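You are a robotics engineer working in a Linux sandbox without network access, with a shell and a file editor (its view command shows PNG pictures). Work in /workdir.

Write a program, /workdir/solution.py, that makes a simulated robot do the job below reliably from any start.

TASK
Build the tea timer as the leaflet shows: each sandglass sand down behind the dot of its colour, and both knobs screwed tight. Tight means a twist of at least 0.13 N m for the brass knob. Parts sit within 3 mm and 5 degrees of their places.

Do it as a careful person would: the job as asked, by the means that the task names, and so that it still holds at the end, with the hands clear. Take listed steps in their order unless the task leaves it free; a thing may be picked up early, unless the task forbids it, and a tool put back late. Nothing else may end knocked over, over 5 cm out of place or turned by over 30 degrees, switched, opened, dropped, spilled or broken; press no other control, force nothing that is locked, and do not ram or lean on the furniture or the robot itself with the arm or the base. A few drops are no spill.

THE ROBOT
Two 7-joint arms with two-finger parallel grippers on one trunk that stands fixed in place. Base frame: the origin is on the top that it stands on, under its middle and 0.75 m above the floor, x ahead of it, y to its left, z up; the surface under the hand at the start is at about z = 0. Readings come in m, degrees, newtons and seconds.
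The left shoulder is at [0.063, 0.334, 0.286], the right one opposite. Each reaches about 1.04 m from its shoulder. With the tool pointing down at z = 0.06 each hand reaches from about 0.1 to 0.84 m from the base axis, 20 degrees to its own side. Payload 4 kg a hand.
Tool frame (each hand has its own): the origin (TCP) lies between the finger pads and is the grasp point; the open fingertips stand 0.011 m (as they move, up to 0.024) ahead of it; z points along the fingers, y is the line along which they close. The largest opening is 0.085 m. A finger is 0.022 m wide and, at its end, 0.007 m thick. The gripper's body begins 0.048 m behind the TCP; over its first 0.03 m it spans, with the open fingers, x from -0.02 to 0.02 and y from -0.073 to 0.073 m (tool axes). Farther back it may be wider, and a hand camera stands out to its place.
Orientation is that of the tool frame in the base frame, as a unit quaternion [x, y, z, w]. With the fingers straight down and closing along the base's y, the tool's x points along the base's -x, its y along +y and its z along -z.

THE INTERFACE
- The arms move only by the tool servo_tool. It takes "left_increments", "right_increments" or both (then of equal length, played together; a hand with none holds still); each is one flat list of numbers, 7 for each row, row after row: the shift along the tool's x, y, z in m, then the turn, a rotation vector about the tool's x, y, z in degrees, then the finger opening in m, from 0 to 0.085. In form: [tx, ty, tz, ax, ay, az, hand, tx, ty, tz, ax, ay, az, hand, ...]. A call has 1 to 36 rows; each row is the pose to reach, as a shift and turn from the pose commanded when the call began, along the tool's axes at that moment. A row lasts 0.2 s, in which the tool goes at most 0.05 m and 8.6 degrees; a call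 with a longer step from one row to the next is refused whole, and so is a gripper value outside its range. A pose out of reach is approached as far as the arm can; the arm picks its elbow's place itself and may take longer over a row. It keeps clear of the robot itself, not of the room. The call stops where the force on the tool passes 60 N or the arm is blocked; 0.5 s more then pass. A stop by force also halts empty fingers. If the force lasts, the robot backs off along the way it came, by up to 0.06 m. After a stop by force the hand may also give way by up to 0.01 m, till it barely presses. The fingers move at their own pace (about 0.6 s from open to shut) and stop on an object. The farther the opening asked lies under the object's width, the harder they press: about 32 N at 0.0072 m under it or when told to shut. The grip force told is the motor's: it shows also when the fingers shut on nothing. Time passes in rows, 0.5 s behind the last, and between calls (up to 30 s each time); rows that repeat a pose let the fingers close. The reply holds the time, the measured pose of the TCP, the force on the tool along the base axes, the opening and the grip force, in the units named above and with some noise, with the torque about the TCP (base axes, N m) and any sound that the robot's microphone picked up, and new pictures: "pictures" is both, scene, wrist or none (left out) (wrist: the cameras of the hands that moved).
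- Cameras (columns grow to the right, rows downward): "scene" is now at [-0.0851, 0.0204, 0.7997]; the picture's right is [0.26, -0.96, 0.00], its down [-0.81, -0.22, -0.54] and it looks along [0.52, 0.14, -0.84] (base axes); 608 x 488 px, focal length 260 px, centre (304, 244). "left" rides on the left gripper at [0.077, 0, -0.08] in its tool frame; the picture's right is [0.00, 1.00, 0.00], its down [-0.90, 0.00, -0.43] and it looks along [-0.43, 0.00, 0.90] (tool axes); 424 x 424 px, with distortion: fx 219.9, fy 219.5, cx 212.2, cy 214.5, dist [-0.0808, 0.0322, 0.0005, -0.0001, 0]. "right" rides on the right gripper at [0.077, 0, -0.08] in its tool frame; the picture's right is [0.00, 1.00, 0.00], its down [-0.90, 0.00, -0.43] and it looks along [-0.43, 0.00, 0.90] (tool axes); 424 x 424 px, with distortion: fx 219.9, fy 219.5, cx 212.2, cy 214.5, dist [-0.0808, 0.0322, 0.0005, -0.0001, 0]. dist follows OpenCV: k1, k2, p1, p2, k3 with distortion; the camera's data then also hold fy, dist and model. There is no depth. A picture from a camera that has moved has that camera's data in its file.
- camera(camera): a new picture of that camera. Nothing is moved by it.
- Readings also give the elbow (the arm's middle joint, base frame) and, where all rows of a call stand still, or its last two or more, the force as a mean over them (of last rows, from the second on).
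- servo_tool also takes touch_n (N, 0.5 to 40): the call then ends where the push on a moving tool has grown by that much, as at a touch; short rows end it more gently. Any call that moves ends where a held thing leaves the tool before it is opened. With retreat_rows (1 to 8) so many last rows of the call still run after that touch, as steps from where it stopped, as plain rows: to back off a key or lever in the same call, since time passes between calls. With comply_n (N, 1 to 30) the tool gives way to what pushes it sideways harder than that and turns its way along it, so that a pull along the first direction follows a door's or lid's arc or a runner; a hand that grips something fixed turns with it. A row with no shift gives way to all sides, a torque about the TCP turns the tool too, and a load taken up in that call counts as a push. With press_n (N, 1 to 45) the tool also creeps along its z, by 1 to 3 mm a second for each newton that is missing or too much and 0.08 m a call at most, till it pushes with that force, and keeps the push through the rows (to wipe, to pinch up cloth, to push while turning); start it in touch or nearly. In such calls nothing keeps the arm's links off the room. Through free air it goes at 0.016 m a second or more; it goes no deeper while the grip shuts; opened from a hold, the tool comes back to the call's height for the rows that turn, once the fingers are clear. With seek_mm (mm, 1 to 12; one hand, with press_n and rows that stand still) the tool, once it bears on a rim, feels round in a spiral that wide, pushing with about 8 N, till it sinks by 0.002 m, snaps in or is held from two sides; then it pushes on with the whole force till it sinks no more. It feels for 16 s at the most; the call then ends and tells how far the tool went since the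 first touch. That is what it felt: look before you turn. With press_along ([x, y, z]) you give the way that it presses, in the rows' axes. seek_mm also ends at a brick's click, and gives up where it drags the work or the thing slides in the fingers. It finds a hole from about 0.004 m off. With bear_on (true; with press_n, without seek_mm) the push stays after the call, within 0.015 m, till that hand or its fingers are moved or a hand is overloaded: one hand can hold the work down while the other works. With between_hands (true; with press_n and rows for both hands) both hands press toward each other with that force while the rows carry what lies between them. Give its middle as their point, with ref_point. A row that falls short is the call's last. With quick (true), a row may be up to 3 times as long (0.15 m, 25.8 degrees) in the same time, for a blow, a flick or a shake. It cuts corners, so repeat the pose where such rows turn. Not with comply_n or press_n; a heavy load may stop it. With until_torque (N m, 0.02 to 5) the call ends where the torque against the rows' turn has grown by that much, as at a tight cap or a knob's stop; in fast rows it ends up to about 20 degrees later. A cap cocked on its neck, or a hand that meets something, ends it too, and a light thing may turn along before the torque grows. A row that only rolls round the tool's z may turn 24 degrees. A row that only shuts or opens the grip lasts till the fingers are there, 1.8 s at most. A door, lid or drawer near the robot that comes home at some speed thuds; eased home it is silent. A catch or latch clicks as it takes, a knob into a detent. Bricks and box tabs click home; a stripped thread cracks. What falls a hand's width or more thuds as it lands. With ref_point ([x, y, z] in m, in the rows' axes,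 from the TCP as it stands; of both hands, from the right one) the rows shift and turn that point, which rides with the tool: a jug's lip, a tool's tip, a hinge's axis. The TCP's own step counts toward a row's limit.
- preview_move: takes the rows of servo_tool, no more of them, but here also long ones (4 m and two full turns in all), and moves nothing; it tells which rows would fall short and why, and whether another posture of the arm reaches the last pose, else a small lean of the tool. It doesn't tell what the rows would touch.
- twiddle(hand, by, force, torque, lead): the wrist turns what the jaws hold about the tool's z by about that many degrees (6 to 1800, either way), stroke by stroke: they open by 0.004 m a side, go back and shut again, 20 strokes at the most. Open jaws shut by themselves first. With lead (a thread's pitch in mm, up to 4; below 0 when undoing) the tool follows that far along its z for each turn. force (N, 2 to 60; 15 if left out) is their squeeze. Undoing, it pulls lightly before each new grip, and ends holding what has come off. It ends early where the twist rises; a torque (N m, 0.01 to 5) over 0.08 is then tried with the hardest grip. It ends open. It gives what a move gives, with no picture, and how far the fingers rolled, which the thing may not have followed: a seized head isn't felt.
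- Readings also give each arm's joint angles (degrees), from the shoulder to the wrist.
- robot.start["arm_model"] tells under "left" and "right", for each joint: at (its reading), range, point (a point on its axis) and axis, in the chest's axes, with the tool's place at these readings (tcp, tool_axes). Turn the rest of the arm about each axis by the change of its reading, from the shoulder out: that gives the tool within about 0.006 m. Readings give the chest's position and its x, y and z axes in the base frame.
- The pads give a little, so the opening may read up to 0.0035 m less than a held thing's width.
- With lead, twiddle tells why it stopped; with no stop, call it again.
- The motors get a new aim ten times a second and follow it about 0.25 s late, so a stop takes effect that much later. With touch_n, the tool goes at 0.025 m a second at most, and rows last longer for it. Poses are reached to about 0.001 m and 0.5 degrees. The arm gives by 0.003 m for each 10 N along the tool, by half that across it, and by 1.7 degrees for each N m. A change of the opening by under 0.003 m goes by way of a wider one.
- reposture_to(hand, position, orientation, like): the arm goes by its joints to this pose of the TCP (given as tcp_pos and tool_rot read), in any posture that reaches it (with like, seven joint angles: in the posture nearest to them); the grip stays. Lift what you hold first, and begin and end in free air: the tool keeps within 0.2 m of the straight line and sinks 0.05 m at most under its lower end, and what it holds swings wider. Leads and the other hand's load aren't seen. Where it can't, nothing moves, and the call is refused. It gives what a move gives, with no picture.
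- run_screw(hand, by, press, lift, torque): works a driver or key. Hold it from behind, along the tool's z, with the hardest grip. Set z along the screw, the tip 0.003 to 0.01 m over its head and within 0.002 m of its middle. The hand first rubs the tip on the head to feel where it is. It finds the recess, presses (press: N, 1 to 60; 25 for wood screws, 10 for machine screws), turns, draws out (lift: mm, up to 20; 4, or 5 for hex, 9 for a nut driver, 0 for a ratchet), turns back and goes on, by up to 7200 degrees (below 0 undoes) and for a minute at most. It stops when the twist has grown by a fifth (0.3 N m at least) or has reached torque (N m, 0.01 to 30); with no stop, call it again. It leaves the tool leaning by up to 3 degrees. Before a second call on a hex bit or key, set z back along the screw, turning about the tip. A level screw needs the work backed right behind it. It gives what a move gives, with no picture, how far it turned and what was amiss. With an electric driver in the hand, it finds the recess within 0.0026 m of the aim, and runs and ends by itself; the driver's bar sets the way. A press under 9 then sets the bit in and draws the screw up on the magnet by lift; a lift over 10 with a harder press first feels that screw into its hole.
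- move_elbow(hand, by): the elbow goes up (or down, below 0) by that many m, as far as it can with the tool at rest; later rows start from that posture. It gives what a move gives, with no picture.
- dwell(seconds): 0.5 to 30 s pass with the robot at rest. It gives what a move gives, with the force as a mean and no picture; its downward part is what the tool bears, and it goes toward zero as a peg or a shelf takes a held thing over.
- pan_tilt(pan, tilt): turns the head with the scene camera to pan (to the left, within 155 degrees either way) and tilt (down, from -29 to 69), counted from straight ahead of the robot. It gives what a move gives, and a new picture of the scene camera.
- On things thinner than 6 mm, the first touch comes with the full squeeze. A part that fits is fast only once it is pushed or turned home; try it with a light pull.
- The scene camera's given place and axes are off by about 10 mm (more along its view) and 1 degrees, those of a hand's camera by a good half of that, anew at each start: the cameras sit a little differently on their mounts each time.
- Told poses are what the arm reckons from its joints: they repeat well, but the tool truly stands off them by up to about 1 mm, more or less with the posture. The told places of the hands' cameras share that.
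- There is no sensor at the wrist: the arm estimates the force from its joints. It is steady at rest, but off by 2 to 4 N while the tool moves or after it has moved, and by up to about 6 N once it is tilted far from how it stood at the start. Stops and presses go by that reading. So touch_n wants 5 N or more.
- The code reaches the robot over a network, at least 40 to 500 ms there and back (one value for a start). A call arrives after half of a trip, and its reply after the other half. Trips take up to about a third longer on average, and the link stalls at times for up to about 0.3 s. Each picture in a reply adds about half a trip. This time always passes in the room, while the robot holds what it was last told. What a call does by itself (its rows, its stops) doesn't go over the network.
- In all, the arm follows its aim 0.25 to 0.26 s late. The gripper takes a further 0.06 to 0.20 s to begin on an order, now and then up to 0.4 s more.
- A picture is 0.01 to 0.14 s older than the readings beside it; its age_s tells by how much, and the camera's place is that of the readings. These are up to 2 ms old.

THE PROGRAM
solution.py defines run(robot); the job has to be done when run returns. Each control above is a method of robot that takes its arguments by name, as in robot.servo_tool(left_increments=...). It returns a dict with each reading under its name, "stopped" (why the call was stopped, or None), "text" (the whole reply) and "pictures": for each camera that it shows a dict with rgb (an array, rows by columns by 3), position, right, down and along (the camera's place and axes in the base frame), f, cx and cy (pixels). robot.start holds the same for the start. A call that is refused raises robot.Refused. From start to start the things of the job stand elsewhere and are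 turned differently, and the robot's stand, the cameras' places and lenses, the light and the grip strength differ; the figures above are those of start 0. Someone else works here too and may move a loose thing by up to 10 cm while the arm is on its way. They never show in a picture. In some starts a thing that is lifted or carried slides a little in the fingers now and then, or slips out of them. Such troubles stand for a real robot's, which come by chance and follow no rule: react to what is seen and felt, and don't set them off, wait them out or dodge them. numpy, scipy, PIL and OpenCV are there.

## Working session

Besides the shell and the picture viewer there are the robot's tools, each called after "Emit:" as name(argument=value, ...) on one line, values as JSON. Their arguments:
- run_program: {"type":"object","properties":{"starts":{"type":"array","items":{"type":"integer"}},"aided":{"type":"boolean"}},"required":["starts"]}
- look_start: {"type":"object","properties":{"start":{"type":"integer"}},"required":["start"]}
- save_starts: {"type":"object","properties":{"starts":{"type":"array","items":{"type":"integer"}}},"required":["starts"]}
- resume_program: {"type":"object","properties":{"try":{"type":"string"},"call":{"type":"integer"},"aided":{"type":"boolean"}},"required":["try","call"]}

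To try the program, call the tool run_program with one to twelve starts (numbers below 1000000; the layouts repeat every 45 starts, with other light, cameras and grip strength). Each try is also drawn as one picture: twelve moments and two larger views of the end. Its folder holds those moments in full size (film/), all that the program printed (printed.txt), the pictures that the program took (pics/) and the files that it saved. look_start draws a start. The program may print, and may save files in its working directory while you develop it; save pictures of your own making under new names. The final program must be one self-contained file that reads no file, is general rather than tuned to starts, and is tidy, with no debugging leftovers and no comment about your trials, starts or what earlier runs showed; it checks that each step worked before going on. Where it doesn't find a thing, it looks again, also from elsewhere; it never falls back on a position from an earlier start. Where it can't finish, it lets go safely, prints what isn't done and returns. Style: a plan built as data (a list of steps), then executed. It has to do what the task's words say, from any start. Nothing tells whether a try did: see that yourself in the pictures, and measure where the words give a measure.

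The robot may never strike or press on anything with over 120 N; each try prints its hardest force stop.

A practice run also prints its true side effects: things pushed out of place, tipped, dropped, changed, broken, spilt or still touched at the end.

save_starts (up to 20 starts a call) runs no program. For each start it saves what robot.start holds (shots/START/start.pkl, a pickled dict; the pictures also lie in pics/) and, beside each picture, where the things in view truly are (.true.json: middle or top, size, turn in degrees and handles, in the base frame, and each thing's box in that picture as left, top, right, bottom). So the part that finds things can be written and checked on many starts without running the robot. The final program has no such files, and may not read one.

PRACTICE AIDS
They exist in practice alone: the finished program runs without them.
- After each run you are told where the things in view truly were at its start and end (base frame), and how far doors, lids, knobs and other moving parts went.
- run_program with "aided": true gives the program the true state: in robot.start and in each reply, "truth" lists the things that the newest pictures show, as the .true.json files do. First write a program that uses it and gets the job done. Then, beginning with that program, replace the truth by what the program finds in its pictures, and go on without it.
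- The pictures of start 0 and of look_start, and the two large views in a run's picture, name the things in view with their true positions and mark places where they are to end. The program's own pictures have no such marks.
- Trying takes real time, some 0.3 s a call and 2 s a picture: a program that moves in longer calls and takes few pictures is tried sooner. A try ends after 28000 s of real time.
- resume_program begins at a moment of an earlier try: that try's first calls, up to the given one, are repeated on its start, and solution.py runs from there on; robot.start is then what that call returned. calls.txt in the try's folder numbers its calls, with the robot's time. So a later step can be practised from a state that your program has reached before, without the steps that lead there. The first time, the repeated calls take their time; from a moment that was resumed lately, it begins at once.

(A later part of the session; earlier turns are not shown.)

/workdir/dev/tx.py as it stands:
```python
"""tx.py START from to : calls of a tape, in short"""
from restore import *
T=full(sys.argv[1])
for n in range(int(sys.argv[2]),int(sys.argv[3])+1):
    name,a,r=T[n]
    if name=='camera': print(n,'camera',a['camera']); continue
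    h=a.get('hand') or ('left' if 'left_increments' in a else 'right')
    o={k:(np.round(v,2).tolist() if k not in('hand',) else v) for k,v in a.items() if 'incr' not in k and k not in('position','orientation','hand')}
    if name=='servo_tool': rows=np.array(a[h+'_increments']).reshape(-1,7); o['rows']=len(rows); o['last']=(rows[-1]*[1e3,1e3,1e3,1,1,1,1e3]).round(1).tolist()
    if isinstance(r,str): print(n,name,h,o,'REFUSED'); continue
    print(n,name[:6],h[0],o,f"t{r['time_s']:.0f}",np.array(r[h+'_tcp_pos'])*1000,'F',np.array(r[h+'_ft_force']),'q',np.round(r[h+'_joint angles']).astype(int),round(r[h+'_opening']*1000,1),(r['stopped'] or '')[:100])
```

Emit:
run_program(starts=[17,74,109,157,201,256,307,331,385,406,458,535], aided=true)

```text
start 17: the program ran to its end; ended at 597 s after 261 calls; force stops 0; side effects: none; picture: runs/014_start17/film.png
truly, at the start (base frame, m): red sandglass middle [0.199, 0.179, 0.056], turned -42.0 degrees; green sandglass middle [0.26, 0.014, 0.027], turned 153.0 degrees; yellow sandglass middle [0.284, 0.17, 0.057], turned -86.0 degrees; turned pillar middle [0.289, -0.278, 0.05], turned -77.0 degrees; turned pillar middle [0.308, -0.361, 0.05], turned -77.0 degrees; walnut top plate middle [0.184, -0.348, 0.022], turned -77.0 degrees; brass knob middle [0.238, -0.29, 0.018], turned -167.0 degrees; brass knob middle [0.26, -0.411, 0.018], turned -87.0 degrees; kettle lid middle [0.456, -0.272, 0.207], turned to 80.0 degrees (shut 0.0, open 80.0); kettle lid button middle [0.452, -0.295, 0.148], slid to -0.0 (shut 0.0, open 0.003); tea timer leaflet middle [0.632, 0.055, 0.147], turned -90.0 degrees; electric kettle middle [0.461, -0.24, 0.074], turned -99.0 degrees; kettle switch middle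 [0.451, -0.301, 0.016], turned to 0.0 degrees (shut 0.0, open 14.0); stoneware cup middle [0.527, -0.021, 0.035], turned -90.0 degrees; stoneware cup middle [0.419, -0.025, 0.035], turned 44.0 degrees; stoneware cup middle [0.518, -0.113, 0.035], turned -23.0 degrees
truly, at the end (base frame, m): red sandglass middle [0.245, -0.137, 0.066], turned 19.0 degrees; green sandglass middle [0.243, -0.058, 0.066], turned -120.0 degrees; yellow sandglass middle [0.245, -0.099, 0.066], turned 170.0 degrees; turned pillar middle [0.243, -0.026, 0.066], turned -6.0 degrees; turned pillar middle [0.246, -0.17, 0.066], turned -89.0 degrees; walnut top plate middle [0.184, -0.348, 0.022], turned -77.0 degrees; brass knob middle [0.238, -0.29, 0.018], turned -167.0 degrees; brass knob middle [0.26, -0.411, 0.018], turned -87.0 degrees; pillar board middle [0.236, -0.337, 0.012], turned -77.0 degrees; cleaning cloth middle [0.345, -0.561, 0.005], its own corners [[0.197, -0.512, 0.001], [0.333, -0.695, 0.001], [0.475, -0.614, 0.025], [0.344, -0.442, 0.023]], 66% lying open; teaspoon middle [0.232, -0.728, 0.007], turned -2.0 degrees; tea bag middle [0.197, -0.81, 0.01]; kettle switch middle [0.451, -0.301, 0.016], turned to 0.0 degrees (shut 0.0, open 14.0); tea bag middle [0.26, -0.808, 0.01]; bamboo dish middle [0.26, -0.808, 0.007], turned -89.0 degrees; slate timer foot middle [0.244, -0.098, 0.065], turned -89.0 degrees
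truly, parts that move: kettle lid turns from 0 (shut) to 80 (open) degrees: 80 at the start, 80 to 80 on the way, 80 at the end; kettle lid button slides from 0 (shut) to 3 (open) mm: -0 at the start, -0 to -0 on the way, -0 at the end; kettle switch turns from 0 (shut) to 14 (open) degrees: 0 at the start, 0 to 0 on the way, 0 at the end; earbud case lid turns from 0 (shut) to 100 (open) degrees: -0 at the start, -0 to -0 on the way, -0 at the end
CRASH pillar','brass knob','stoneware cup') or s.pics>25): s.say('MOVED',k,round(d*1000),t['centre'],t['tilt'])
                                                                                                                                                                       ~^^^^^^^^
KeyError: 'tilt'

261 calls 79 pics 596 s sim 917 s real 41 s cpu

start 74: the program ran to its end; ended at 1465 s after 508 calls; force stops 0; side effects: none; picture: runs/014_start74/film.png
truly, at the start (base frame, m): red sandglass middle [0.286, 0.282, 0.057], turned -91.0 degrees; green sandglass middle [0.329, 0.206, 0.057], turned -91.0 degrees; yellow sandglass middle [0.391, 0.275, 0.057], turned -91.0 degrees; turned pillar middle [0.356, -0.2, 0.05], turned -89.0 degrees; turned pillar middle [0.357, -0.285, 0.05], turned -89.0 degrees; walnut top plate middle [0.239, -0.247, 0.022], turned -89.0 degrees; brass knob middle [0.303, -0.201, 0.018], turned -179.0 degrees; brass knob middle [0.3, -0.266, 0.018], turned -143.0 degrees; kettle lid middle [0.506, -0.172, 0.207], turned to 80.0 degrees (shut 0.0, open 80.0); tea timer leaflet middle [0.682, 0.155, 0.147], turned -90.0 degrees; kettle lid button middle [0.502, -0.195, 0.148], slid to -0.0 (shut 0.0, open 0.003); stoneware cup middle [0.469, 0.075, 0.035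], turned 44.0 degrees; stoneware cup middle [0.577, 0.079, 0.035], turned -90.0 degrees; stoneware cup middle [0.468, -0.013, 0.035], turned 111.0 degrees; sandglass board middle [0.335, 0.241, 0.008], turned -91.0 degrees; stoneware cup middle [0.568, -0.013, 0.035], turned -23.0 degrees
truly, at the end (base frame, m): red sandglass middle [0.296, -0.04, 0.066], turned -128.0 degrees; green sandglass middle [0.296, 0.041, 0.066], turned -74.0 degrees; yellow sandglass middle [0.297, 0.001, 0.066], turned -62.0 degrees; turned pillar middle [0.297, 0.073, 0.066], turned -130.0 degrees; turned pillar middle [0.295, -0.072, 0.066], turned -24.0 degrees; walnut top plate middle [0.296, 0.0, 0.114], turned -91.0 degrees; brass knob middle [0.297, 0.073, 0.129], turned 96.0 degrees; brass knob middle [0.296, -0.071, 0.129], turned -109.0 degrees
truly, parts that move: kettle lid turns from 0 (shut) to 80 (open) degrees: 80 at the start, 80 to 80 on the way, 80 at the end; kettle lid button slides from 0 (shut) to 3 (open) mm: -0 at the start, -0 to -0 on the way, -0 at the end; kettle switch turns from 0 (shut) to 14 (open) degrees: 0 at the start, 0 to 0 on the way, 0 at the end; top desk drawer slides from 0 (shut) to 360 (open) mm: 0 at the start, 0 to 0 on the way, 0 at the end; earbud case lid turns from 0 (shut) to 100 (open) degrees: -0 at the start, -0 to -0 on the way, -0 at the end
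Try 1 to stand the red sandglass behind its dot: the red sandglass does not go in as it is held.
The tea timer is built.
508 calls 154 pics 1465 s sim 2336 s real 73 s cpu

start 109: the program ran to its end; ended at 1294 s after 486 calls; force stops 0; side effects: none; picture: runs/014_start109/film.png
truly, at the start (base frame, m): red sandglass middle [0.292, 0.322, 0.012], turned -84.0 degrees; green sandglass middle [0.351, 0.22, 0.02], turned -98.0 degrees; yellow sandglass middle [0.334, 0.259, 0.057], turned -95.0 degrees; turned pillar middle [0.36, -0.191, 0.05], turned -89.0 degrees; turned pillar middle [0.362, -0.276, 0.05], turned -89.0 degrees; walnut top plate middle [0.243, -0.239, 0.022], turned -89.0 degrees; brass knob middle [0.21, -0.062, 0.01], turned 55.0 degrees; brass knob middle [0.309, -0.277, 0.018], turned -179.0 degrees; kettle lid middle [0.506, -0.172, 0.207], turned to 80.0 degrees (shut 0.0, open 80.0); kettle lid button middle [0.502, -0.195, 0.148], slid to -0.0 (shut 0.0, open 0.003); bottle cap middle [0.7, 0.473, 0.174], turned -52.0 degrees; electric kettle middle [0.511, -0.14, 0.074], turned -99.0 degrees; stoneware cup middle [0.468, -0.013, 0.035], turned 111.0 degrees; stoneware cup middle [0.568, -0.013, 0.035], turned -23.0 degrees; water bottle middle [0.7, 0.473, 0.089], turned -52.0 degrees; kettle switch middle [0.501, -0.201, 0.016], turned to 0.0 degrees (shut 0.0, open 14.0)
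truly, at the end (base frame, m): red sandglass middle [0.296, -0.04, 0.066], turned -75.0 degrees; green sandglass middle [0.295, 0.04, 0.066], turned 71.0 degrees; yellow sandglass middle [0.296, 0.001, 0.066], turned -140.0 degrees; turned pillar middle [0.296, 0.073, 0.066], turned -22.0 degrees; turned pillar middle [0.295, -0.072, 0.066], turned -23.0 degrees; walnut top plate middle [0.295, 0.0, 0.114], turned -90.0 degrees; brass knob middle [0.296, 0.073, 0.129], turned 122.0 degrees; brass knob middle [0.295, -0.071, 0.129], turned -139.0 degrees
truly, parts that move: kettle lid turns from 0 (shut) to 80 (open) degrees: 80 at the start, 80 to 80 on the way, 80 at the end; kettle lid button slides from 0 (shut) to 3 (open) mm: -0 at the start, -0 to -0 on the way, -0 at the end; kettle switch turns from 0 (shut) to 14 (open) degrees: 0 at the start, 0 to 0 on the way, 0 at the end; top desk drawer slides from 0 (shut) to 360 (open) mm: 0 at the start, 0 to 0 on the way, 0 at the end; earbud case lid turns from 0 (shut) to 100 (open) degrees: -0 at the start, -0 to -0 on the way, -0 at the end
Try 1 to stand the green sandglass behind its dot: no hand can take the green sandglass as it lies.
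The tea timer is built.
486 calls 145 pics 1294 s sim 1973 s real 71 s cpu

start 157: the program ran to its end; ended at 1314 s after 501 calls; force stops 0; side effects: none; picture: runs/014_start157/film.png
truly, at the start (base frame, m): red sandglass middle [0.168, 0.326, 0.012], turned -134.0 degrees; green sandglass middle [0.166, 0.202, 0.02], turned 65.0 degrees; yellow sandglass middle [0.298, 0.24, 0.057], turned -91.0 degrees; turned pillar middle [0.307, -0.18, 0.05], turned -90.0 degrees; turned pillar middle [0.307, -0.265, 0.05], turned -90.0 degrees; walnut top plate middle [0.189, -0.226, 0.022], turned -90.0 degrees; brass knob middle [0.235, -0.152, 0.018], turned -88.0 degrees; brass knob middle [0.252, -0.317, 0.01], turned -14.0 degrees; kettle lid middle [0.456, -0.172, 0.207], turned to 80.0 degrees (shut 0.0, open 80.0); kettle lid button middle [0.452, -0.195, 0.148], slid to -0.0 (shut 0.0, open 0.003); electric kettle middle [0.461, -0.14, 0.074], turned -99.0 degrees; tea timer leaflet middle [0.635, 0.158, 0.147], turned -90.0 degrees; stoneware cup middle [0.419, 0.075, 0.035], turned 44.0 degrees; kettle switch middle [0.451, -0.201, 0.016], turned to 0.0 degrees (shut 0.0, open 14.0); stoneware cup middle [0.527, 0.079, 0.035], turned -90.0 degrees; stoneware cup middle [0.418, -0.013, 0.035], turned 111.0 degrees
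truly, at the end (base frame, m): red sandglass middle [0.246, -0.04, 0.066], turned 144.0 degrees; green sandglass middle [0.245, 0.04, 0.066], turned 6.0 degrees; yellow sandglass middle [0.246, 0.001, 0.066], turned -76.0 degrees; turned pillar middle [0.245, 0.072, 0.066], turned -45.0 degrees; turned pillar middle [0.245, -0.071, 0.066], turned -23.0 degrees; walnut top plate middle [0.245, 0.001, 0.114], turned -90.0 degrees; brass knob middle [0.245, 0.072, 0.129], turned -139.0 degrees; brass knob middle [0.246, -0.072, 0.129], turned -62.0 degrees
truly, parts that move: kettle lid turns from 0 (shut) to 80 (open) degrees: 80 at the start, 80 to 80 on the way, 80 at the end; kettle lid button slides from 0 (shut) to 3 (open) mm: -0 at the start, -0 to -0 on the way, -0 at the end; kettle switch turns from 0 (shut) to 14 (open) degrees: 0 at the start, 0 to 0 on the way, 0 at the end; earbud case lid turns from 0 (shut) to 100 (open) degrees: -0 at the start, -0 to -0 on the way, -0 at the end
The tea timer is built.
501 calls 140 pics 1314 s sim 2055 s real 75 s cpu

start 201: the program ran to its end; ended at 1212 s after 431 calls; force stops 0; side effects: none; picture: runs/014_start201/film.png
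truly, at the start (base frame, m): red sandglass middle [0.238, 0.229, 0.056], turned -100.0 degrees; green sandglass middle [0.352, 0.163, 0.02], turned 86.0 degrees; yellow sandglass middle [0.324, 0.261, 0.057], turned -80.0 degrees; turned pillar middle [0.357, -0.187, 0.05], turned -85.0 degrees; turned pillar middle [0.364, -0.272, 0.05], turned -85.0 degrees; walnut top plate middle [0.243, -0.243, 0.022], turned -85.0 degrees; brass knob middle [0.317, -0.21, 0.018], turned 161.0 degrees; brass knob middle [0.327, -0.332, 0.013], turned -175.0 degrees; kettle lid middle [0.506, -0.172, 0.207], turned to 80.0 degrees (shut 0.0, open 80.0); kettle lid button middle [0.502, -0.195, 0.148], slid to -0.0 (shut 0.0, open 0.003); stoneware cup middle [0.469, 0.075, 0.035], turned 44.0 degrees; electric kettle middle [0.511, -0.14, 0.074], turned -99.0 degrees; stoneware cup middle [0.577, 0.079, 0.035], turned -90.0 degrees; tea timer leaflet middle [0.682, 0.155, 0.147], turned -90.0 degrees; stoneware cup middle [0.468, -0.013, 0.035], turned 111.0 degrees; stoneware cup middle [0.568, -0.013, 0.035], turned -23.0 degrees
truly, at the end (base frame, m): red sandglass middle [0.295, -0.039, 0.066], turned -175.0 degrees; green sandglass middle [0.295, 0.04, 0.066], turned 167.0 degrees; yellow sandglass middle [0.295, 0.001, 0.066], turned -65.0 degrees; turned pillar middle [0.294, 0.072, 0.066], turned -24.0 degrees; turned pillar middle [0.295, -0.072, 0.066], turned -114.0 degrees; walnut top plate middle [0.295, 0.0, 0.114], turned -90.0 degrees; brass knob middle [0.295, 0.072, 0.129], turned -165.0 degrees; brass knob middle [0.295, -0.072, 0.129], turned 127.0 degrees
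truly, parts that move: kettle lid turns from 0 (shut) to 80 (open) degrees: 80 at the start, 80 to 80 on the way, 80 at the end; kettle lid button slides from 0 (shut) to 3 (open) mm: -0 at the start, -0 to -0 on the way, -0 at the end; kettle switch turns from 0 (shut) to 14 (open) degrees: 0 at the start, 0 to 0 on the way, 0 at the end; top desk drawer slides from 0 (shut) to 360 (open) mm: 0 at the start, 0 to 0 on the way, 0 at the end; earbud case lid turns from 0 (shut) to 100 (open) degrees: -0 at the start, -0 to -0 on the way, -0 at the end
The tea timer is built.
431 calls 128 pics 1212 s sim 1893 s real 63 s cpu

start 256: the program ran to its end; ended at 1238 s after 480 calls; force stops 0; side effects: none; picture: runs/014_start256/film.png
truly, at the start (base frame, m): red sandglass middle [0.242, 0.278, 0.057], turned -88.0 degrees; green sandglass middle [0.375, 0.03, 0.048], turned -180.0 degrees; yellow sandglass middle [0.347, 0.276, 0.057], turned -88.0 degrees; turned pillar middle [0.385, -0.181, 0.05], turned -90.0 degrees; turned pillar middle [0.386, -0.266, 0.05], turned -90.0 degrees; walnut top plate middle [0.268, -0.227, 0.022], turned -90.0 degrees; brass knob middle [0.337, -0.13, 0.013], turned -180.0 degrees; brass knob middle [0.325, -0.291, 0.018], turned -27.0 degrees; kettle lid middle [0.506, -0.172, 0.207], turned to 80.0 degrees (shut 0.0, open 80.0); kettle lid button middle [0.502, -0.195, 0.148], slid to -0.0 (shut 0.0, open 0.003); electric kettle middle [0.511, -0.14, 0.074], turned -99.0 degrees; kettle switch middle [0.501, -0.201, 0.016], turned to 0.0 degrees (shut 0.0, open 14.0); stoneware cup middle [0.468, -0.013, 0.035], turned 111.0 degrees; pillar board middle [0.321, -0.226, 0.012], turned -90.0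 degrees; stoneware cup middle [0.568, -0.013, 0.035], turned -23.0 degrees; slate timer foot middle [0.295, 0.0, 0.065], turned -90.0 degrees
truly, at the end (base frame, m): red sandglass middle [0.295, -0.039, 0.066], turned -105.0 degrees; green sandglass middle [0.297, 0.041, 0.066], turned -139.0 degrees; yellow sandglass middle [0.295, 0.001, 0.066], turned -164.0 degrees; turned pillar middle [0.296, 0.073, 0.066], turned -34.0 degrees; turned pillar middle [0.294, -0.071, 0.066], turned -69.0 degrees; walnut top plate middle [0.295, 0.0, 0.114], turned -91.0 degrees; brass knob middle [0.297, 0.072, 0.129], turned -64.0 degrees; brass knob middle [0.294, -0.072, 0.129], turned -23.0 degrees
truly, parts that move: kettle lid turns from 0 (shut) to 80 (open) degrees: 80 at the start, 80 to 80 on the way, 80 at the end; kettle lid button slides from 0 (shut) to 3 (open) mm: -0 at the start, -0 to -0 on the way, -0 at the end; kettle switch turns from 0 (shut) to 14 (open) degrees: 0 at the start, 0 to 0 on the way, 0 at the end; earbud case lid turns from 0 (shut) to 100 (open) degrees: -0 at the start, -0 to -0 on the way, -0 at the end; top desk drawer slides from 0 (shut) to 360 (open) mm: 0 at the start, 0 to 0 on the way, 0 at the end
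Try 1 to set a knob on the right rod: the fingers did not get round the brass knob.
The tea timer is built.
480 calls 135 pics 1238 s sim 1898 s real 61 s cpu

start 307: the program ran to its end; ended at 799 s after 357 calls; force stops 0; side effects: timer plate is still touched; picture: runs/014_start307/film.png
truly, at the start (base frame, m): red sandglass middle [0.151, 0.161, 0.02], turned -31.0 degrees; green sandglass middle [0.227, 0.143, 0.057], turned -99.0 degrees; yellow sandglass middle [0.266, 0.136, 0.02], turned 152.0 degrees; turned pillar middle [0.296, -0.257, 0.05], turned -89.0 degrees; turned pillar middle [0.297, -0.342, 0.05], turned -89.0 degrees; walnut top plate middle [0.178, -0.304, 0.022], turned -89.0 degrees; brass knob middle [0.276, -0.179, 0.01], turned -80.0 degrees; brass knob middle [0.233, -0.305, 0.018], turned -73.0 degrees; kettle lid middle [0.456, -0.222, 0.207], turned to 80.0 degrees (shut 0.0, open 80.0); kettle lid button middle [0.452, -0.245, 0.148], slid to -0.0 (shut 0.0, open 0.003); electric kettle middle [0.461, -0.19, 0.074], turned -99.0 degrees; kettle switch middle [0.451, -0.251, 0.016], turned to 0.0 degrees (shut 0.0, open 14.0); tea timer leaflet middle [0.632, 0.105, 0.147], turned -90.0 degrees; stoneware cup middle [0.418, -0.063, 0.035], turned 111.0 degrees; stoneware cup middle [0.518, -0.063, 0.035], turned -23.0 degrees; stoneware cup middle [0.419, 0.025, 0.035], turned 44.0 degrees
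truly, at the end (base frame, m): red sandglass middle [0.245, -0.091, 0.066], turned -139.0 degrees; green sandglass middle [0.245, -0.01, 0.066], turned -145.0 degrees; yellow sandglass middle [0.246, -0.051, 0.066], turned 49.0 degrees; turned pillar middle [0.246, 0.022, 0.066], turned -24.0 degrees; turned pillar middle [0.245, -0.123, 0.066], turned 33.0 degrees; walnut top plate middle [0.189, 0.027, 1.266], turned -45.0 degrees; brass knob middle [0.276, -0.179, 0.01], turned -80.0 degrees; brass knob middle [0.234, -0.305, 0.018], turned -74.0 degrees
truly, parts that move: kettle lid turns from 0 (shut) to 80 (open) degrees: 80 at the start, 80 to 80 on the way, 80 at the end; kettle lid button slides from 0 (shut) to 3 (open) mm: -0 at the start, -0 to -0 on the way, -0 at the end; kettle switch turns from 0 (shut) to 14 (open) degrees: 0 at the start, 0 to 0 on the way, 0 at the end; earbud case lid turns from 0 (shut) to 100 (open) degrees: -0 at the start, -0 to -0 on the way, -0 at the end
Try 1 to lay the top plate on: the left arm has no free way.
Try 2 to lay the top plate on: the left arm has no free way.
Try 3 to lay the top plate on: the left arm has no free way.
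Try 4 to lay the top plate on: the left arm has no free way.
Try 5 to lay the top plate on: the left arm has no free way.
Not done: lay the top plate on; set a knob on the left rod; set a knob on the right rod; screw the knob on the left rod tight; screw the knob on the right rod tight; take the hands away.
357 calls 83 pics 798 s sim 1176 s real 55 s cpu

start 331: the program ran to its end; ended at 1240 s after 486 calls; force stops 0; side effects: none; picture: runs/014_start331/film.png
truly, at the start (base frame, m): red sandglass middle [0.268, 0.272, 0.057], turned -86.0 degrees; green sandglass middle [0.288, 0.13, 0.048], turned -154.0 degrees; yellow sandglass middle [0.346, 0.256, 0.056], turned -117.0 degrees; turned pillar middle [0.367, -0.187, 0.05], turned -90.0 degrees; turned pillar middle [0.367, -0.272, 0.05], turned -90.0 degrees; walnut top plate middle [0.249, -0.232, 0.022], turned -90.0 degrees; brass knob middle [0.376, -0.028, 0.01], turned -62.0 degrees; brass knob middle [0.303, -0.239, 0.018], turned 69.0 degrees; kettle lid middle [0.506, -0.172, 0.207], turned to 80.0 degrees (shut 0.0, open 80.0); kettle lid button middle [0.502, -0.195, 0.148], slid to -0.0 (shut 0.0, open 0.003); electric kettle middle [0.511, -0.14, 0.074], turned -99.0 degrees; stoneware cup middle [0.468, -0.013, 0.035], turned 111.0 degrees; kettle switch middle [0.501, -0.201, 0.016], turned to 0.0 degrees (shut 0.0, open 14.0); stoneware cup middle [0.568, -0.013, 0.035], turned -23.0 degrees; tea timer leaflet middle [0.682, 0.155, 0.147], turned -90.0 degrees; stoneware cup middle [0.469, 0.075, 0.035], turned 44.0 degrees
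truly, at the end (base frame, m): red sandglass middle [0.296, -0.041, 0.066], turned -81.0 degrees; green sandglass middle [0.296, 0.039, 0.066], turned 161.0 degrees; yellow sandglass middle [0.296, -0.001, 0.066], turned 154.0 degrees; turned pillar middle [0.295, 0.071, 0.066], turned -51.0 degrees; turned pillar middle [0.297, -0.074, 0.066], turned -21.0 degrees; walnut top plate middle [0.296, -0.001, 0.114], turned -89.0 degrees; brass knob middle [0.295, 0.071, 0.129], turned -159.0 degrees; brass knob middle [0.297, -0.073, 0.129], turned 47.0 degrees
truly, parts that move: kettle lid turns from 0 (shut) to 80 (open) degrees: 80 at the start, 80 to 80 on the way, 80 at the end; kettle lid button slides from 0 (shut) to 3 (open) mm: -0 at the start, -0 to -0 on the way, -0 at the end; kettle switch turns from 0 (shut) to 14 (open) degrees: 0 at the start, 0 to 0 on the way, 0 at the end; earbud case lid turns from 0 (shut) to 100 (open) degrees: -0 at the start, -0 to -0 on the way, -0 at the end; top desk drawer slides from 0 (shut) to 360 (open) mm: 0 at the start, 0 to 0 on the way, 0 at the end
The tea timer is built.
486 calls 152 pics 1240 s sim 2025 s real 65 s cpu

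start 385: the program ran to its end; ended at 1477 s after 585 calls; force stops 0; side effects: none; picture: runs/014_start385/film.png
truly, at the start (base frame, m): red sandglass middle [0.271, 0.202, 0.019], turned 58.0 degrees; green sandglass middle [0.314, 0.05, 0.056], turned 31.0 degrees; yellow sandglass middle [0.303, 0.125, 0.02], turned 122.0 degrees; turned pillar middle [0.382, -0.302, 0.05], turned -91.0 degrees; turned pillar middle [0.38, -0.387, 0.05], turned -91.0 degrees; walnut top plate middle [0.263, -0.345, 0.022], turned -91.0 degrees; brass knob middle [0.308, -0.247, 0.01], turned 14.0 degrees; brass knob middle [0.327, -0.386, 0.018], turned 179.0 degrees; kettle lid middle [0.506, -0.272, 0.207], turned to 80.0 degrees (shut 0.0, open 80.0); kettle lid button middle [0.502, -0.295, 0.148], slid to -0.0 (shut 0.0, open 0.003); stoneware cup middle [0.469, -0.025, 0.035], turned 44.0 degrees; tea timer leaflet middle [0.682, 0.055, 0.147], turned -90.0 degrees; stoneware cup middle [0.577, -0.021, 0.035], turned -90.0 degrees; sandglass board middle [0.316, 0.123, 0.008], turned -90.0 degrees; electric kettle middle [0.511, -0.24, 0.074], turned -99.0 degrees; stoneware cup middle [0.468, -0.113, 0.035], turned 111.0 degrees
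truly, at the end (base frame, m): red sandglass middle [0.295, -0.14, 0.066], turned 36.0 degrees; green sandglass middle [0.295, -0.06, 0.066], turned 61.0 degrees; yellow sandglass middle [0.295, -0.1, 0.066], turned 21.0 degrees; turned pillar middle [0.295, -0.028, 0.066], turned -1.0 degrees; turned pillar middle [0.295, -0.172, 0.066], turned -121.0 degrees; walnut top plate middle [0.294, -0.1, 0.114], turned -90.0 degrees; brass knob middle [0.295, -0.028, 0.129], turned -15.0 degrees; brass knob middle [0.295, -0.172, 0.129], turned 119.0 degrees
truly, parts that move: kettle lid turns from 0 (shut) to 80 (open) degrees: 80 at the start, 80 to 80 on the way, 80 at the end; kettle lid button slides from 0 (shut) to 3 (open) mm: -0 at the start, -0 to -0 on the way, -0 at the end; kettle switch turns from 0 (shut) to 14 (open) degrees: 0 at the start, 0 to 0 on the way, 0 at the end; earbud case lid turns from 0 (shut) to 100 (open) degrees: -0 at the start, -0 to -0 on the way, -0 at the end; top desk drawer slides from 0 (shut) to 360 (open) mm: 0 at the start, 0 to 0 on the way, 0 at the end
Try 1 to stand the yellow sandglass behind its dot: the fingers did not get round the yellow sandglass.
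Try 1 to lay the top plate on: the foot is no longer where it was seen.
The tea timer is built.
585 calls 156 pics 1477 s sim 2271 s real 76 s cpu

start 406: the program ran to its end; ended at 1211 s after 434 calls; force stops 0; side effects: none; picture: runs/014_start406/film.png
truly, at the start (base frame, m): red sandglass middle [0.173, 0.349, 0.017], turned -108.0 degrees; green sandglass middle [0.284, 0.278, 0.056], turned 109.0 degrees; yellow sandglass middle [0.334, 0.317, 0.057], turned -79.0 degrees; turned pillar middle [0.358, -0.15, 0.05], turned -92.0 degrees; turned pillar middle [0.356, -0.235, 0.05], turned -92.0 degrees; walnut top plate middle [0.239, -0.191, 0.022], turned -92.0 degrees; brass knob middle [0.375, -0.082, 0.01], turned 81.0 degrees; brass knob middle [0.296, -0.215, 0.018], turned 74.0 degrees; kettle lid middle [0.506, -0.122, 0.207], turned to 80.0 degrees (shut 0.0, open 80.0); electric kettle middle [0.511, -0.09, 0.074], turned -99.0 degrees; stoneware cup middle [0.469, 0.037, 0.035], turned 111.0 degrees; earbud case lid middle [0.432, 0.496, 0.02], turned to -0.0 degrees (shut 0.0, open 100.0); bottle cap middle [0.7, 0.523, 0.174], turned -52.0 degrees; slate timer foot middle [0.295, 0.05, 0.065], turned -90.0 degrees; lipstick middle [0.475, 0.503, 0.006], turned -74.0 degrees; stoneware cup middle [0.469, 0.125, 0.035], turned 44.0 degrees
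truly, at the end (base frame, m): red sandglass middle [0.297, 0.01, 0.066], turned 91.0 degrees; green sandglass middle [0.296, 0.09, 0.066], turned 49.0 degrees; yellow sandglass middle [0.296, 0.05, 0.066], turned -19.0 degrees; turned pillar middle [0.296, 0.122, 0.066], turned -128.0 degrees; turned pillar middle [0.297, -0.022, 0.066], turned -156.0 degrees; walnut top plate middle [0.296, 0.049, 0.114], turned -89.0 degrees; brass knob middle [0.295, 0.122, 0.129], turned 119.0 degrees; brass knob middle [0.296, -0.022, 0.129], turned 42.0 degrees
truly, parts that move: kettle lid turns from 0 (shut) to 80 (open) degrees: 80 at the start, 80 to 80 on the way, 80 at the end; earbud case lid turns from 0 (shut) to 100 (open) degrees: -0 at the start, -0 to -0 on the way, -0 at the end; kettle switch turns from 0 (shut) to 14 (open) degrees: 0 at the start, 0 to 0 on the way, 0 at the end; top desk drawer slides from 0 (shut) to 360 (open) mm: 0 at the start, 0 to 0 on the way, 0 at the end; kettle lid button slides from 0 (shut) to 3 (open) mm: -0 at the start, -0 to -0 on the way, -0 at the end
The tea timer is built.
434 calls 126 pics 1211 s sim 1876 s real 61 s cpu

start 458: the program ran to its end; ended at 1240 s after 445 calls; force stops 0; side effects: none; picture: runs/014_start458/film.png
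truly, at the start (base frame, m): red sandglass middle [0.332, 0.376, 0.057], turned -89.0 degrees; green sandglass middle [0.378, 0.302, 0.057], turned -89.0 degrees; yellow sandglass middle [0.409, 0.384, 0.056], turned -167.0 degrees; turned pillar middle [0.337, -0.095, 0.05], turned -92.0 degrees; turned pillar middle [0.334, -0.18, 0.05], turned -92.0 degrees; walnut top plate middle [0.218, -0.136, 0.022], turned -92.0 degrees; brass knob middle [0.384, -0.018, 0.01], turned -179.0 degrees; brass knob middle [0.282, -0.178, 0.018], turned 178.0 degrees; kettle lid middle [0.506, -0.072, 0.207], turned to 80.0 degrees (shut 0.0, open 80.0); kettle lid button middle [0.502, -0.095, 0.148], slid to -0.0 (shut 0.0, open 0.003); sandglass board middle [0.383, 0.337, 0.008], turned -89.0 degrees; electric kettle middle [0.511, -0.04, 0.074], turned -99.0 degrees; earbud case lid middle [0.432, 0.546, 0.02], turned to -0.0 degrees (shut 0.0, open 100.0); mobile phone middle [0.313, 0.479, 0.005], turned -84.0 degrees; earbud case middle [0.432, 0.546, 0.007], turned -66.0 degrees; stoneware cup middle [0.468, 0.087, 0.035], turned 111.0 degrees
truly, at the end (base frame, m): red sandglass middle [0.295, 0.059, 0.066], turned 120.0 degrees; green sandglass middle [0.295, 0.14, 0.066], turned -27.0 degrees; yellow sandglass middle [0.295, 0.1, 0.066], turned -107.0 degrees; turned pillar middle [0.295, 0.172, 0.066], turned -69.0 degrees; turned pillar middle [0.294, 0.028, 0.066], turned -143.0 degrees; walnut top plate middle [0.294, 0.099, 0.114], turned -91.0 degrees; brass knob middle [0.295, 0.171, 0.129], turned -110.0 degrees; brass knob middle [0.294, 0.027, 0.129], turned 126.0 degrees
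truly, parts that move: kettle lid turns from 0 (shut) to 80 (open) degrees: 80 at the start, 80 to 80 on the way, 80 at the end; kettle lid button slides from 0 (shut) to 3 (open) mm: -0 at the start, -0 to -0 on the way, -0 at the end; earbud case lid turns from 0 (shut) to 100 (open) degrees: -0 at the start, -0 to -0 on the way, -0 at the end; kettle switch turns from 0 (shut) to 14 (open) degrees: 0 at the start, 0 to 0 on the way, 0 at the end; top desk drawer slides from 0 (shut) to 360 (open) mm: 0 at the start, 0 to 0 on the way, 0 at the end
The tea timer is built.
445 calls 127 pics 1240 s sim 1869 s real 67 s cpu

start 535: the program ran to its end; ended at 410 s after 159 calls; force stops 0; side effects: none; picture: runs/014_start535/film.png
truly, at the start (base frame, m): red sandglass middle [0.243, 0.221, 0.057], turned -88.0 degrees; green sandglass middle [0.367, 0.062, 0.012], turned -169.0 degrees; yellow sandglass middle [0.342, 0.244, 0.056], turned 98.0 degrees; turned pillar middle [0.315, -0.256, 0.05], turned -94.0 degrees; turned pillar middle [0.309, -0.341, 0.05], turned -94.0 degrees; walnut top plate middle [0.194, -0.293, 0.022], turned -94.0 degrees; brass knob middle [0.277, -0.178, 0.01], turned -129.0 degrees; brass knob middle [0.257, -0.337, 0.018], turned 176.0 degrees; kettle lid middle [0.456, -0.222, 0.207], turned to 80.0 degrees (shut 0.0, open 80.0); kettle lid button middle [0.452, -0.245, 0.148], slid to -0.0 (shut 0.0, open 0.003); tea timer leaflet middle [0.632, 0.105, 0.147], turned -90.0 degrees; stoneware cup middle [0.419, 0.025, 0.035], turned 44.0 degrees; stoneware cup middle [0.527, 0.029, 0.035], turned -90.0 degrees; electric kettle middle [0.461, -0.19, 0.074], turned -99.0 degrees; kettle switch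 middle [0.451, -0.251, 0.016], turned to 0.0 degrees (shut 0.0, open 14.0); stoneware cup middle [0.418, -0.063, 0.035], turned 111.0 degrees
truly, at the end (base frame, m): red sandglass middle [0.243, 0.221, 0.057], turned -88.0 degrees; green sandglass middle [0.367, 0.062, 0.012], turned -169.0 degrees; yellow sandglass middle [0.342, 0.244, 0.056], turned 98.0 degrees; turned pillar middle [0.315, -0.256, 0.05], turned -94.0 degrees; turned pillar middle [0.309, -0.341, 0.05], turned -94.0 degrees; walnut top plate middle [0.194, -0.293, 0.022], turned -94.0 degrees; brass knob middle [0.277, -0.178, 0.01], turned -129.0 degrees; brass knob middle [0.257, -0.337, 0.018], turned 176.0 degrees; kettle lid middle [0.456, -0.222, 0.207], turned to 80.0 degrees (shut 0.0, open 80.0); cleaning cloth middle [0.345, -0.511, 0.005], its own corners [[0.197, -0.462, 0.001], [0.333, -0.645, 0.001], [0.475, -0.564, 0.025], [0.344, -0.392, 0.023]], 66% lying open; pillar board middle [0.247, -0.297, 0.012], turned -94.0 degrees; electric kettle middle [0.461, -0.19, 0.074], turned -99.0 degrees; teaspoon middle [0.232, -0.678, 0.007], turned -2.0 degrees; leather tray middle [0.583, -0.611, 0.011], turned -89.0 degrees; tea bag middle [0.323, -0.756, 0.01]; tea bag middle [0.26, -0.758, 0.01]
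truly, parts that move: kettle lid turns from 0 (shut) to 80 (open) degrees: 80 at the start, 80 to 80 on the way, 80 at the end; kettle lid button slides from 0 (shut) to 3 (open) mm: -0 at the start, -0 to -0 on the way, -0 at the end; kettle switch turns from 0 (shut) to 14 (open) degrees: 0 at the start, 0 to 0 on the way, 0 at the end; earbud case lid turns from 0 (shut) to 100 (open) degrees: -0 at the start, -0 to -0 on the way, -0 at the end
CRASH pillar','brass knob','stoneware cup') or s.pics>25): s.say('MOVED',k,round(d*1000),t['centre'],t['tilt'])
                                                                                                                                                                       ~^^^^^^^^
KeyError: 'tilt'

159 calls 52 pics 409 s sim 573 s real 33 s cpu
```

```bash
cd /workdir
sed -i "s/t\['centre'\],t\['tilt'\])/t['centre'],t.get('tilt'))/" dev/x_log.py
grep -v "gauge\|review\|calib" runs/014_start307/log.txt | cut -c1-200 | tail -22; cd dev; python tx.py 307 335 357 | cut -c1-220
```

```text
[344 t782] REFUSED reposture_to it found no way there; nothing moved
[344 t782] RAISE call reposture_to was refused: it found no way there; nothing moved
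[345 t782] REFUSED reposture_to it found no way there; nothing moved
[345 t782] RAISE call reposture_to was refused: it found no way there; nothing moved
[346 t782] REFUSED reposture_to it found no way there; nothing moved
[346 t782] RAISE call reposture_to was refused: it found no way there; nothing moved
[348 t788] REFUSED reposture_to it found no way there; nothing moved
[348 t788] RAISE call reposture_to was refused: it found no way there; nothing moved
[348 t788] RAISE put_aside the left arm has no free way
[350 t790] REFUSED reposture_to it found no way there; nothing moved
[350 t790] RAISE call reposture_to was refused: it found no way there; nothing moved
[352 t793] REFUSED reposture_to it found no way there; nothing moved
[352 t793] RAISE call reposture_to was refused: it found no way there; nothing moved
[353 t793] REFUSED reposture_to it found no way there; nothing moved
[353 t793] RAISE call reposture_to was refused: it found no way there; nothing moved
[354 t793] REFUSED reposture_to it found no way there; nothing moved
[354 t793] RAISE call reposture_to was refused: it found no way there; nothing moved
[356 t798] REFUSED reposture_to it found no way there; nothing moved
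[356 t798] RAISE call reposture_to was refused: it found no way there; nothing moved
[357 t798] REFUSED reposture_to it found no way there; nothing moved
[357 t798] RAISE call reposture_to was refused: it found no way there; nothing moved
[357 t798] RAISE put_aside the left arm has no free way
335 repost l {'like': [15.53, 9.09, -62.02, 49.26, -74.43, -19.02, 108.37]} t773 [ 365.  -106.7 1068.1] F [-3.9 -0.8 -5.9] q [ 14  10 -66  50 -72 -20 108] 40.0 
336 reposture_to left {'like': [9.92, 5.65, -22.14, 92.92, -34.61, 18.47, 75.96]} REFUSED
337 reposture_to left {'like': [8.36, -7.64, -29.66, 66.28, -32.26, 26.66, 48.46]} REFUSED
338 repost l {'like': [39.99, 19.21, -67.9, 22.51, -87.25, -29.06, 152.81]} t778 [ 365.2 -106.5 1127.4] F [-3.5 -1.3 -5.3] q [ 40  19 -69  23 -84 -29 151] 40.0 
339 repost l {'like': [36.75, 15.5, -61.79, 27.69, -79.39, -20.59, 139.06]} t780 [ 321.5  -84.1 1160.2] F [-4.  -2.1 -6.7] q [ 37  16 -62  28 -80 -21 140] 40.0 
340 reposture_to left {'like': [18.4, -5.52, -27.16, 57.01, -34.9, 27.38, 61.13]} REFUSED
341 dwell r {'seconds': 1} t782 [ 427.4 -303.3  674. ] F [ 2.6 -0.1  0. ] q [  4 -22   0  80   0  65   0] 31.2 
342 reposture_to left {'like': [18.8, -5.08, -27.94, 56.28, -36.18, 26.44, 63.32]} REFUSED
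343 reposture_to left {'like': [20.22, -5.93, -25.97, 50.5, -60.73, 28.25, 75.49]} REFUSED
344 reposture_to left {'like': [29.19, 2.83, -19.66, 43.28, -41.58, 25.68, 76.4]} REFUSED
345 reposture_to left {'like': [32.72, 8.73, -26.04, 48.96, -28.17, 29.05, 71.78]} REFUSED
346 reposture_to left {'like': [16.82, 9.24, -20.4, 74.98, -62.37, 27.98, 91.11]} REFUSED
347 repost l {'like': [44.17, 34.48, -41.64, 30.09, -74.04, -23.11, 105.03]} t788 [ 545.7 -268.9  919.9] F [-5.4 -0.3 -4.4] q [ 44  35 -44  30 -73 -24 106] 40.0 
348 reposture_to left {'like': [22.08, 3.41, -18.74, 57.54, -33.32, 25.35, 47.26]} REFUSED
349 dwell r {'seconds': 1} t790 [ 427.4 -303.3  674. ] F [0.9 2.2 0.1] q [  4 -22   0  80   0  65   0] 31.2 
350 reposture_to left {'like': [21.91, 3.61, -19.71, 57.41, -32.89, 25.13, 47.79]} REFUSED
351 repost l {'like': [47.42, 26.42, -26.55, 31.03, -49.96, -18.82, 78.97]} t793 [ 476.2 -191.5 1043.8] F [-3.  -0.4 -5.1] q [ 48  26 -25  31 -50 -18  78] 40.0 
352 reposture_to left {'like': [23.54, -0.21, -11.95, 57.96, -22.48, 27.28, 35.53]} REFUSED
353 reposture_to left {'like': [27.41, 17.01, -13.36, 63.53, -17.21, 34.63, 52.89]} REFUSED
354 reposture_to left {'like': [39.53, 8.89, -13.54, 36.51, -19.13, 25.74, 42.94]} REFUSED
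355 repost l {'like': [65.9, 7.27, -22.14, 25.93, -39.5, -20.23, 79.43]} t798 [ 183.8   31.5 1253.6] F [-5.3  1.2 -6.8] q [ 64   8 -26  26 -40 -20  81] 40.0 
356 reposture_to left {'like': [61.8, -0.9, -19.11, 49.0, -8.09, 26.71, 47.94]} REFUSED
357 reposture_to left {'like': [31.09, -8.68, -11.48, 55.52, -17.87, 26.66, 36.58]} REFUSED
```

```bash
cd /workdir; for d in runs/014_*; do echo "== $d"; grep "MOVED\|RAISE\|REFUSED\|LOST\|no view\|slide off\|TXT\|STOP\|seated False" $d/log.txt | grep -v "torque asked\|sank and bears" | cut -c1-150 | head -8; done
```

```text
== runs/014_start109
[58 t133] RAISE choose no hand can take the green sandglass as it lies
[108 t225]   slide off [-0.1  1.1  4.2] [ 73.6  65.5   0.4  46.8   0.5  66.8 -67. ]
[110 t228]   slide off [ 0.6 -3.  -6.8] [ 73.9  64.7   0.7  45.7   0.8  69.2 -67.2]
[122 t268] RAISE route the right arm has no free way
[319 t667]   slide off [-0.5  0.7 -3. ] [ 52.3  23.4  -2.8 107.7   1.2  48.3  33.5]
[333 t688]   LOST foot [295.8  -4.3] 0.7 s0.26
[333 t688] seated False 0.82 [-0.5  3.3 -1.6] err[ 0.4  0.1 -1.1] tilt 0/0 foot [295.8  -4.3] 0.7 s0.26
== runs/014_start157
[158 t329]   slide off [ 1.  -0.3  1.8] [  70.1   56.3    0.1   71.1  -21.1   47.5 -100.7]
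[160 t333]   slide off [-0.1 -0.9 -3.3] [  70.4   54.8    0.5   70.5  -20.9   49.6 -101.5]
[280 t582] RAISE route the right arm has no free way
[304 t627]   LOST foot [245.7  -0.6] -0.5 s0.29
[304 t627] RAISE gauge the foot is no longer where it was seen
[404 t829]   slide off [-1.1  0.9 -1.9] [73.4 64.8  0.  44.9  0.1 70.7  1.9]
[423 t856]   slide off [-0.2  1.  -3.6] [ 65.2  26.6   1.1 100.5  -1.3  52.9  41.8]
[431 t869]   slide off [ 0.5 -2.1  0.4] [ 65.1  27.3   0.6 100.8  -1.   51.4  41.3]
== runs/014_start17
[67 t191]   slide off [ 2.7  1.  -1.6] [  86.7   55.4   35.9   81.4  -13.6   79.9 -144.5]
    if d>0.008 and k!=held and k not in s.handled and (k not in('turned pillar','brass knob','stoneware cup') or s.pics>25): s.say('MOVED',k,round(d*1
== runs/014_start201
[78 t194] RAISE route the right arm has no free way
[319 t662] RAISE route the right arm has no free way
== runs/014_start256
[222 t440]   slide off [-0.2 -1.   1.8] [60.9 61.2 -1.2 37.3  1.  81.3 43.5]
[314 t605] REFUSED reposture_to it found no way there; nothing moved
[314 t605] RAISE call reposture_to was refused: it found no way there; nothing moved
[315 t605] REFUSED reposture_to it found no way there; nothing moved
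[315 t605] RAISE call reposture_to was refused: it found no way there; nothing moved
[364 t699] RAISE pick the fingers did not get round the brass knob
[370 t711] MOVED brass knob 90 [0.39, -0.229, 0.018] 0
== runs/014_start307
[176 t426]   slide off [-0.8  0.4 -4.1] [65.1 29.1 -2.7 94.5  2.5 57.4 21.1]
[298 t723] REFUSED reposture_to it found no way there; nothing moved
[298 t723] RAISE call reposture_to was refused: it found no way there; nothing moved
[299 t723] REFUSED reposture_to it found no way there; nothing moved
[299 t723] RAISE call reposture_to was refused: it found no way there; nothing moved
[300 t723] REFUSED reposture_to it found no way there; nothing moved
[300 t723] RAISE call reposture_to was refused: it found no way there; nothing moved
[301 t723] REFUSED reposture_to it found no way there; nothing moved
== runs/014_start331
[294 t562]   LOST foot [294.9  -3.3] 0.8 s0.30
[294 t562] RAISE gauge the foot is no longer where it was seen
[295 t564]   slide off [-0.2  0.4 -3.1] [ 52.3  21.5  -3.5 105.6   1.9  52.1  32.7]
[326 t627]   slide off [ 0.3  0.  -3.3] [ 52.4  23.1  -3.2 107.    1.6  49.2  32.7]
[413 t780]   slide off [-0.2 -0.7  1.9] [57.7 30.4 -2.4 95.4  1.4 54.3 89.4]
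[419 t787]   slide off [ 0.5 -0.2 -3.3] [58.1 29.8 -2.3 95.2  2.1 54.9 88.8]
== runs/014_start385
[95 t202] MOVED yellow sandglass 30 [0.275, 0.114, 0.02] 90
[100 t212] RAISE pick the fingers did not get round the yellow sandglass
[181 t377] REFUSED reposture_to it found no way there; nothing moved
[181 t377] RAISE call reposture_to was refused: it found no way there; nothing moved
[336 t695]   slide off [-0.  -0.3  2.8] [59.9 33.6 -2.3 90.7  1.3 55.2 25.7]
[341 t699]   LOST foot [ 294.5 -104.1] 0.9 s0.18
[341 t699] RAISE gauge the foot is no longer where it was seen
[342 t702]   slide off [-0.3  0.  -4.3] [59.5 31.9 -2.8 89.3  1.3 58.2 25.8]
== runs/014_start406
== runs/014_start458
[279 t598]   slide off [ 0.1 -0.5 -3.2] [ 36.5  17.1  -5.2 125.8  -3.5  34.3  52.1]
[320 t683] REFUSED reposture_to it found no way there; nothing moved
[320 t683] RAISE call reposture_to was refused: it found no way there; nothing moved
== runs/014_start535
[72 t175] RAISE route the right arm has no free way
[109 t273] RAISE route the left arm has no free way
[114 t288] RAISE route the left arm has no free way
[114 t288] RAISE route the left arm has no free way
[115 t294] RAISE route the left arm has no free way
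    if d>0.008 and k!=held and k not in s.handled and (k not in('turned pillar','brass knob','stoneware cup') or s.pics>25): s.say('MOVED',k,round(d*1
== runs/014_start74
[151 t333]   slide off [ 0.8 -0.4  1.8] [ 51.1  22.9  -0.7 118.1   2.1  36.5  36.7]
[157 t340]   slide off [-0.8  0.  -3.6] [ 52.   21.8  -0.5 118.3   2.9  36.8  35.5]
[168 t370]   slide off [-0.8 -1.2 -3.8] [ 47.4  20.8  -4.  120.9   1.9  32.9  37.2]
[192 t440] RAISE insert the red sandglass does not go in as it is held
[197 t461]   slide off [0.  0.6 2.9] [  55.5   43.3    2.2   85.4    5.8   58.5 -117.5]
[199 t466]   slide off [-0.6 -1.3 -2.1] [  56.4   39.8    2.5   80.3    5.4   67.3 -117.2]
[216 t511] RAISE route the right arm has no free way
[360 t819] seated False 0.84 [-0.4  3.1 -1.1] err[ 0.6 -1.  -0.6] tilt 0/0 foot [295.8  -5.2] 0.2 s0.39
```

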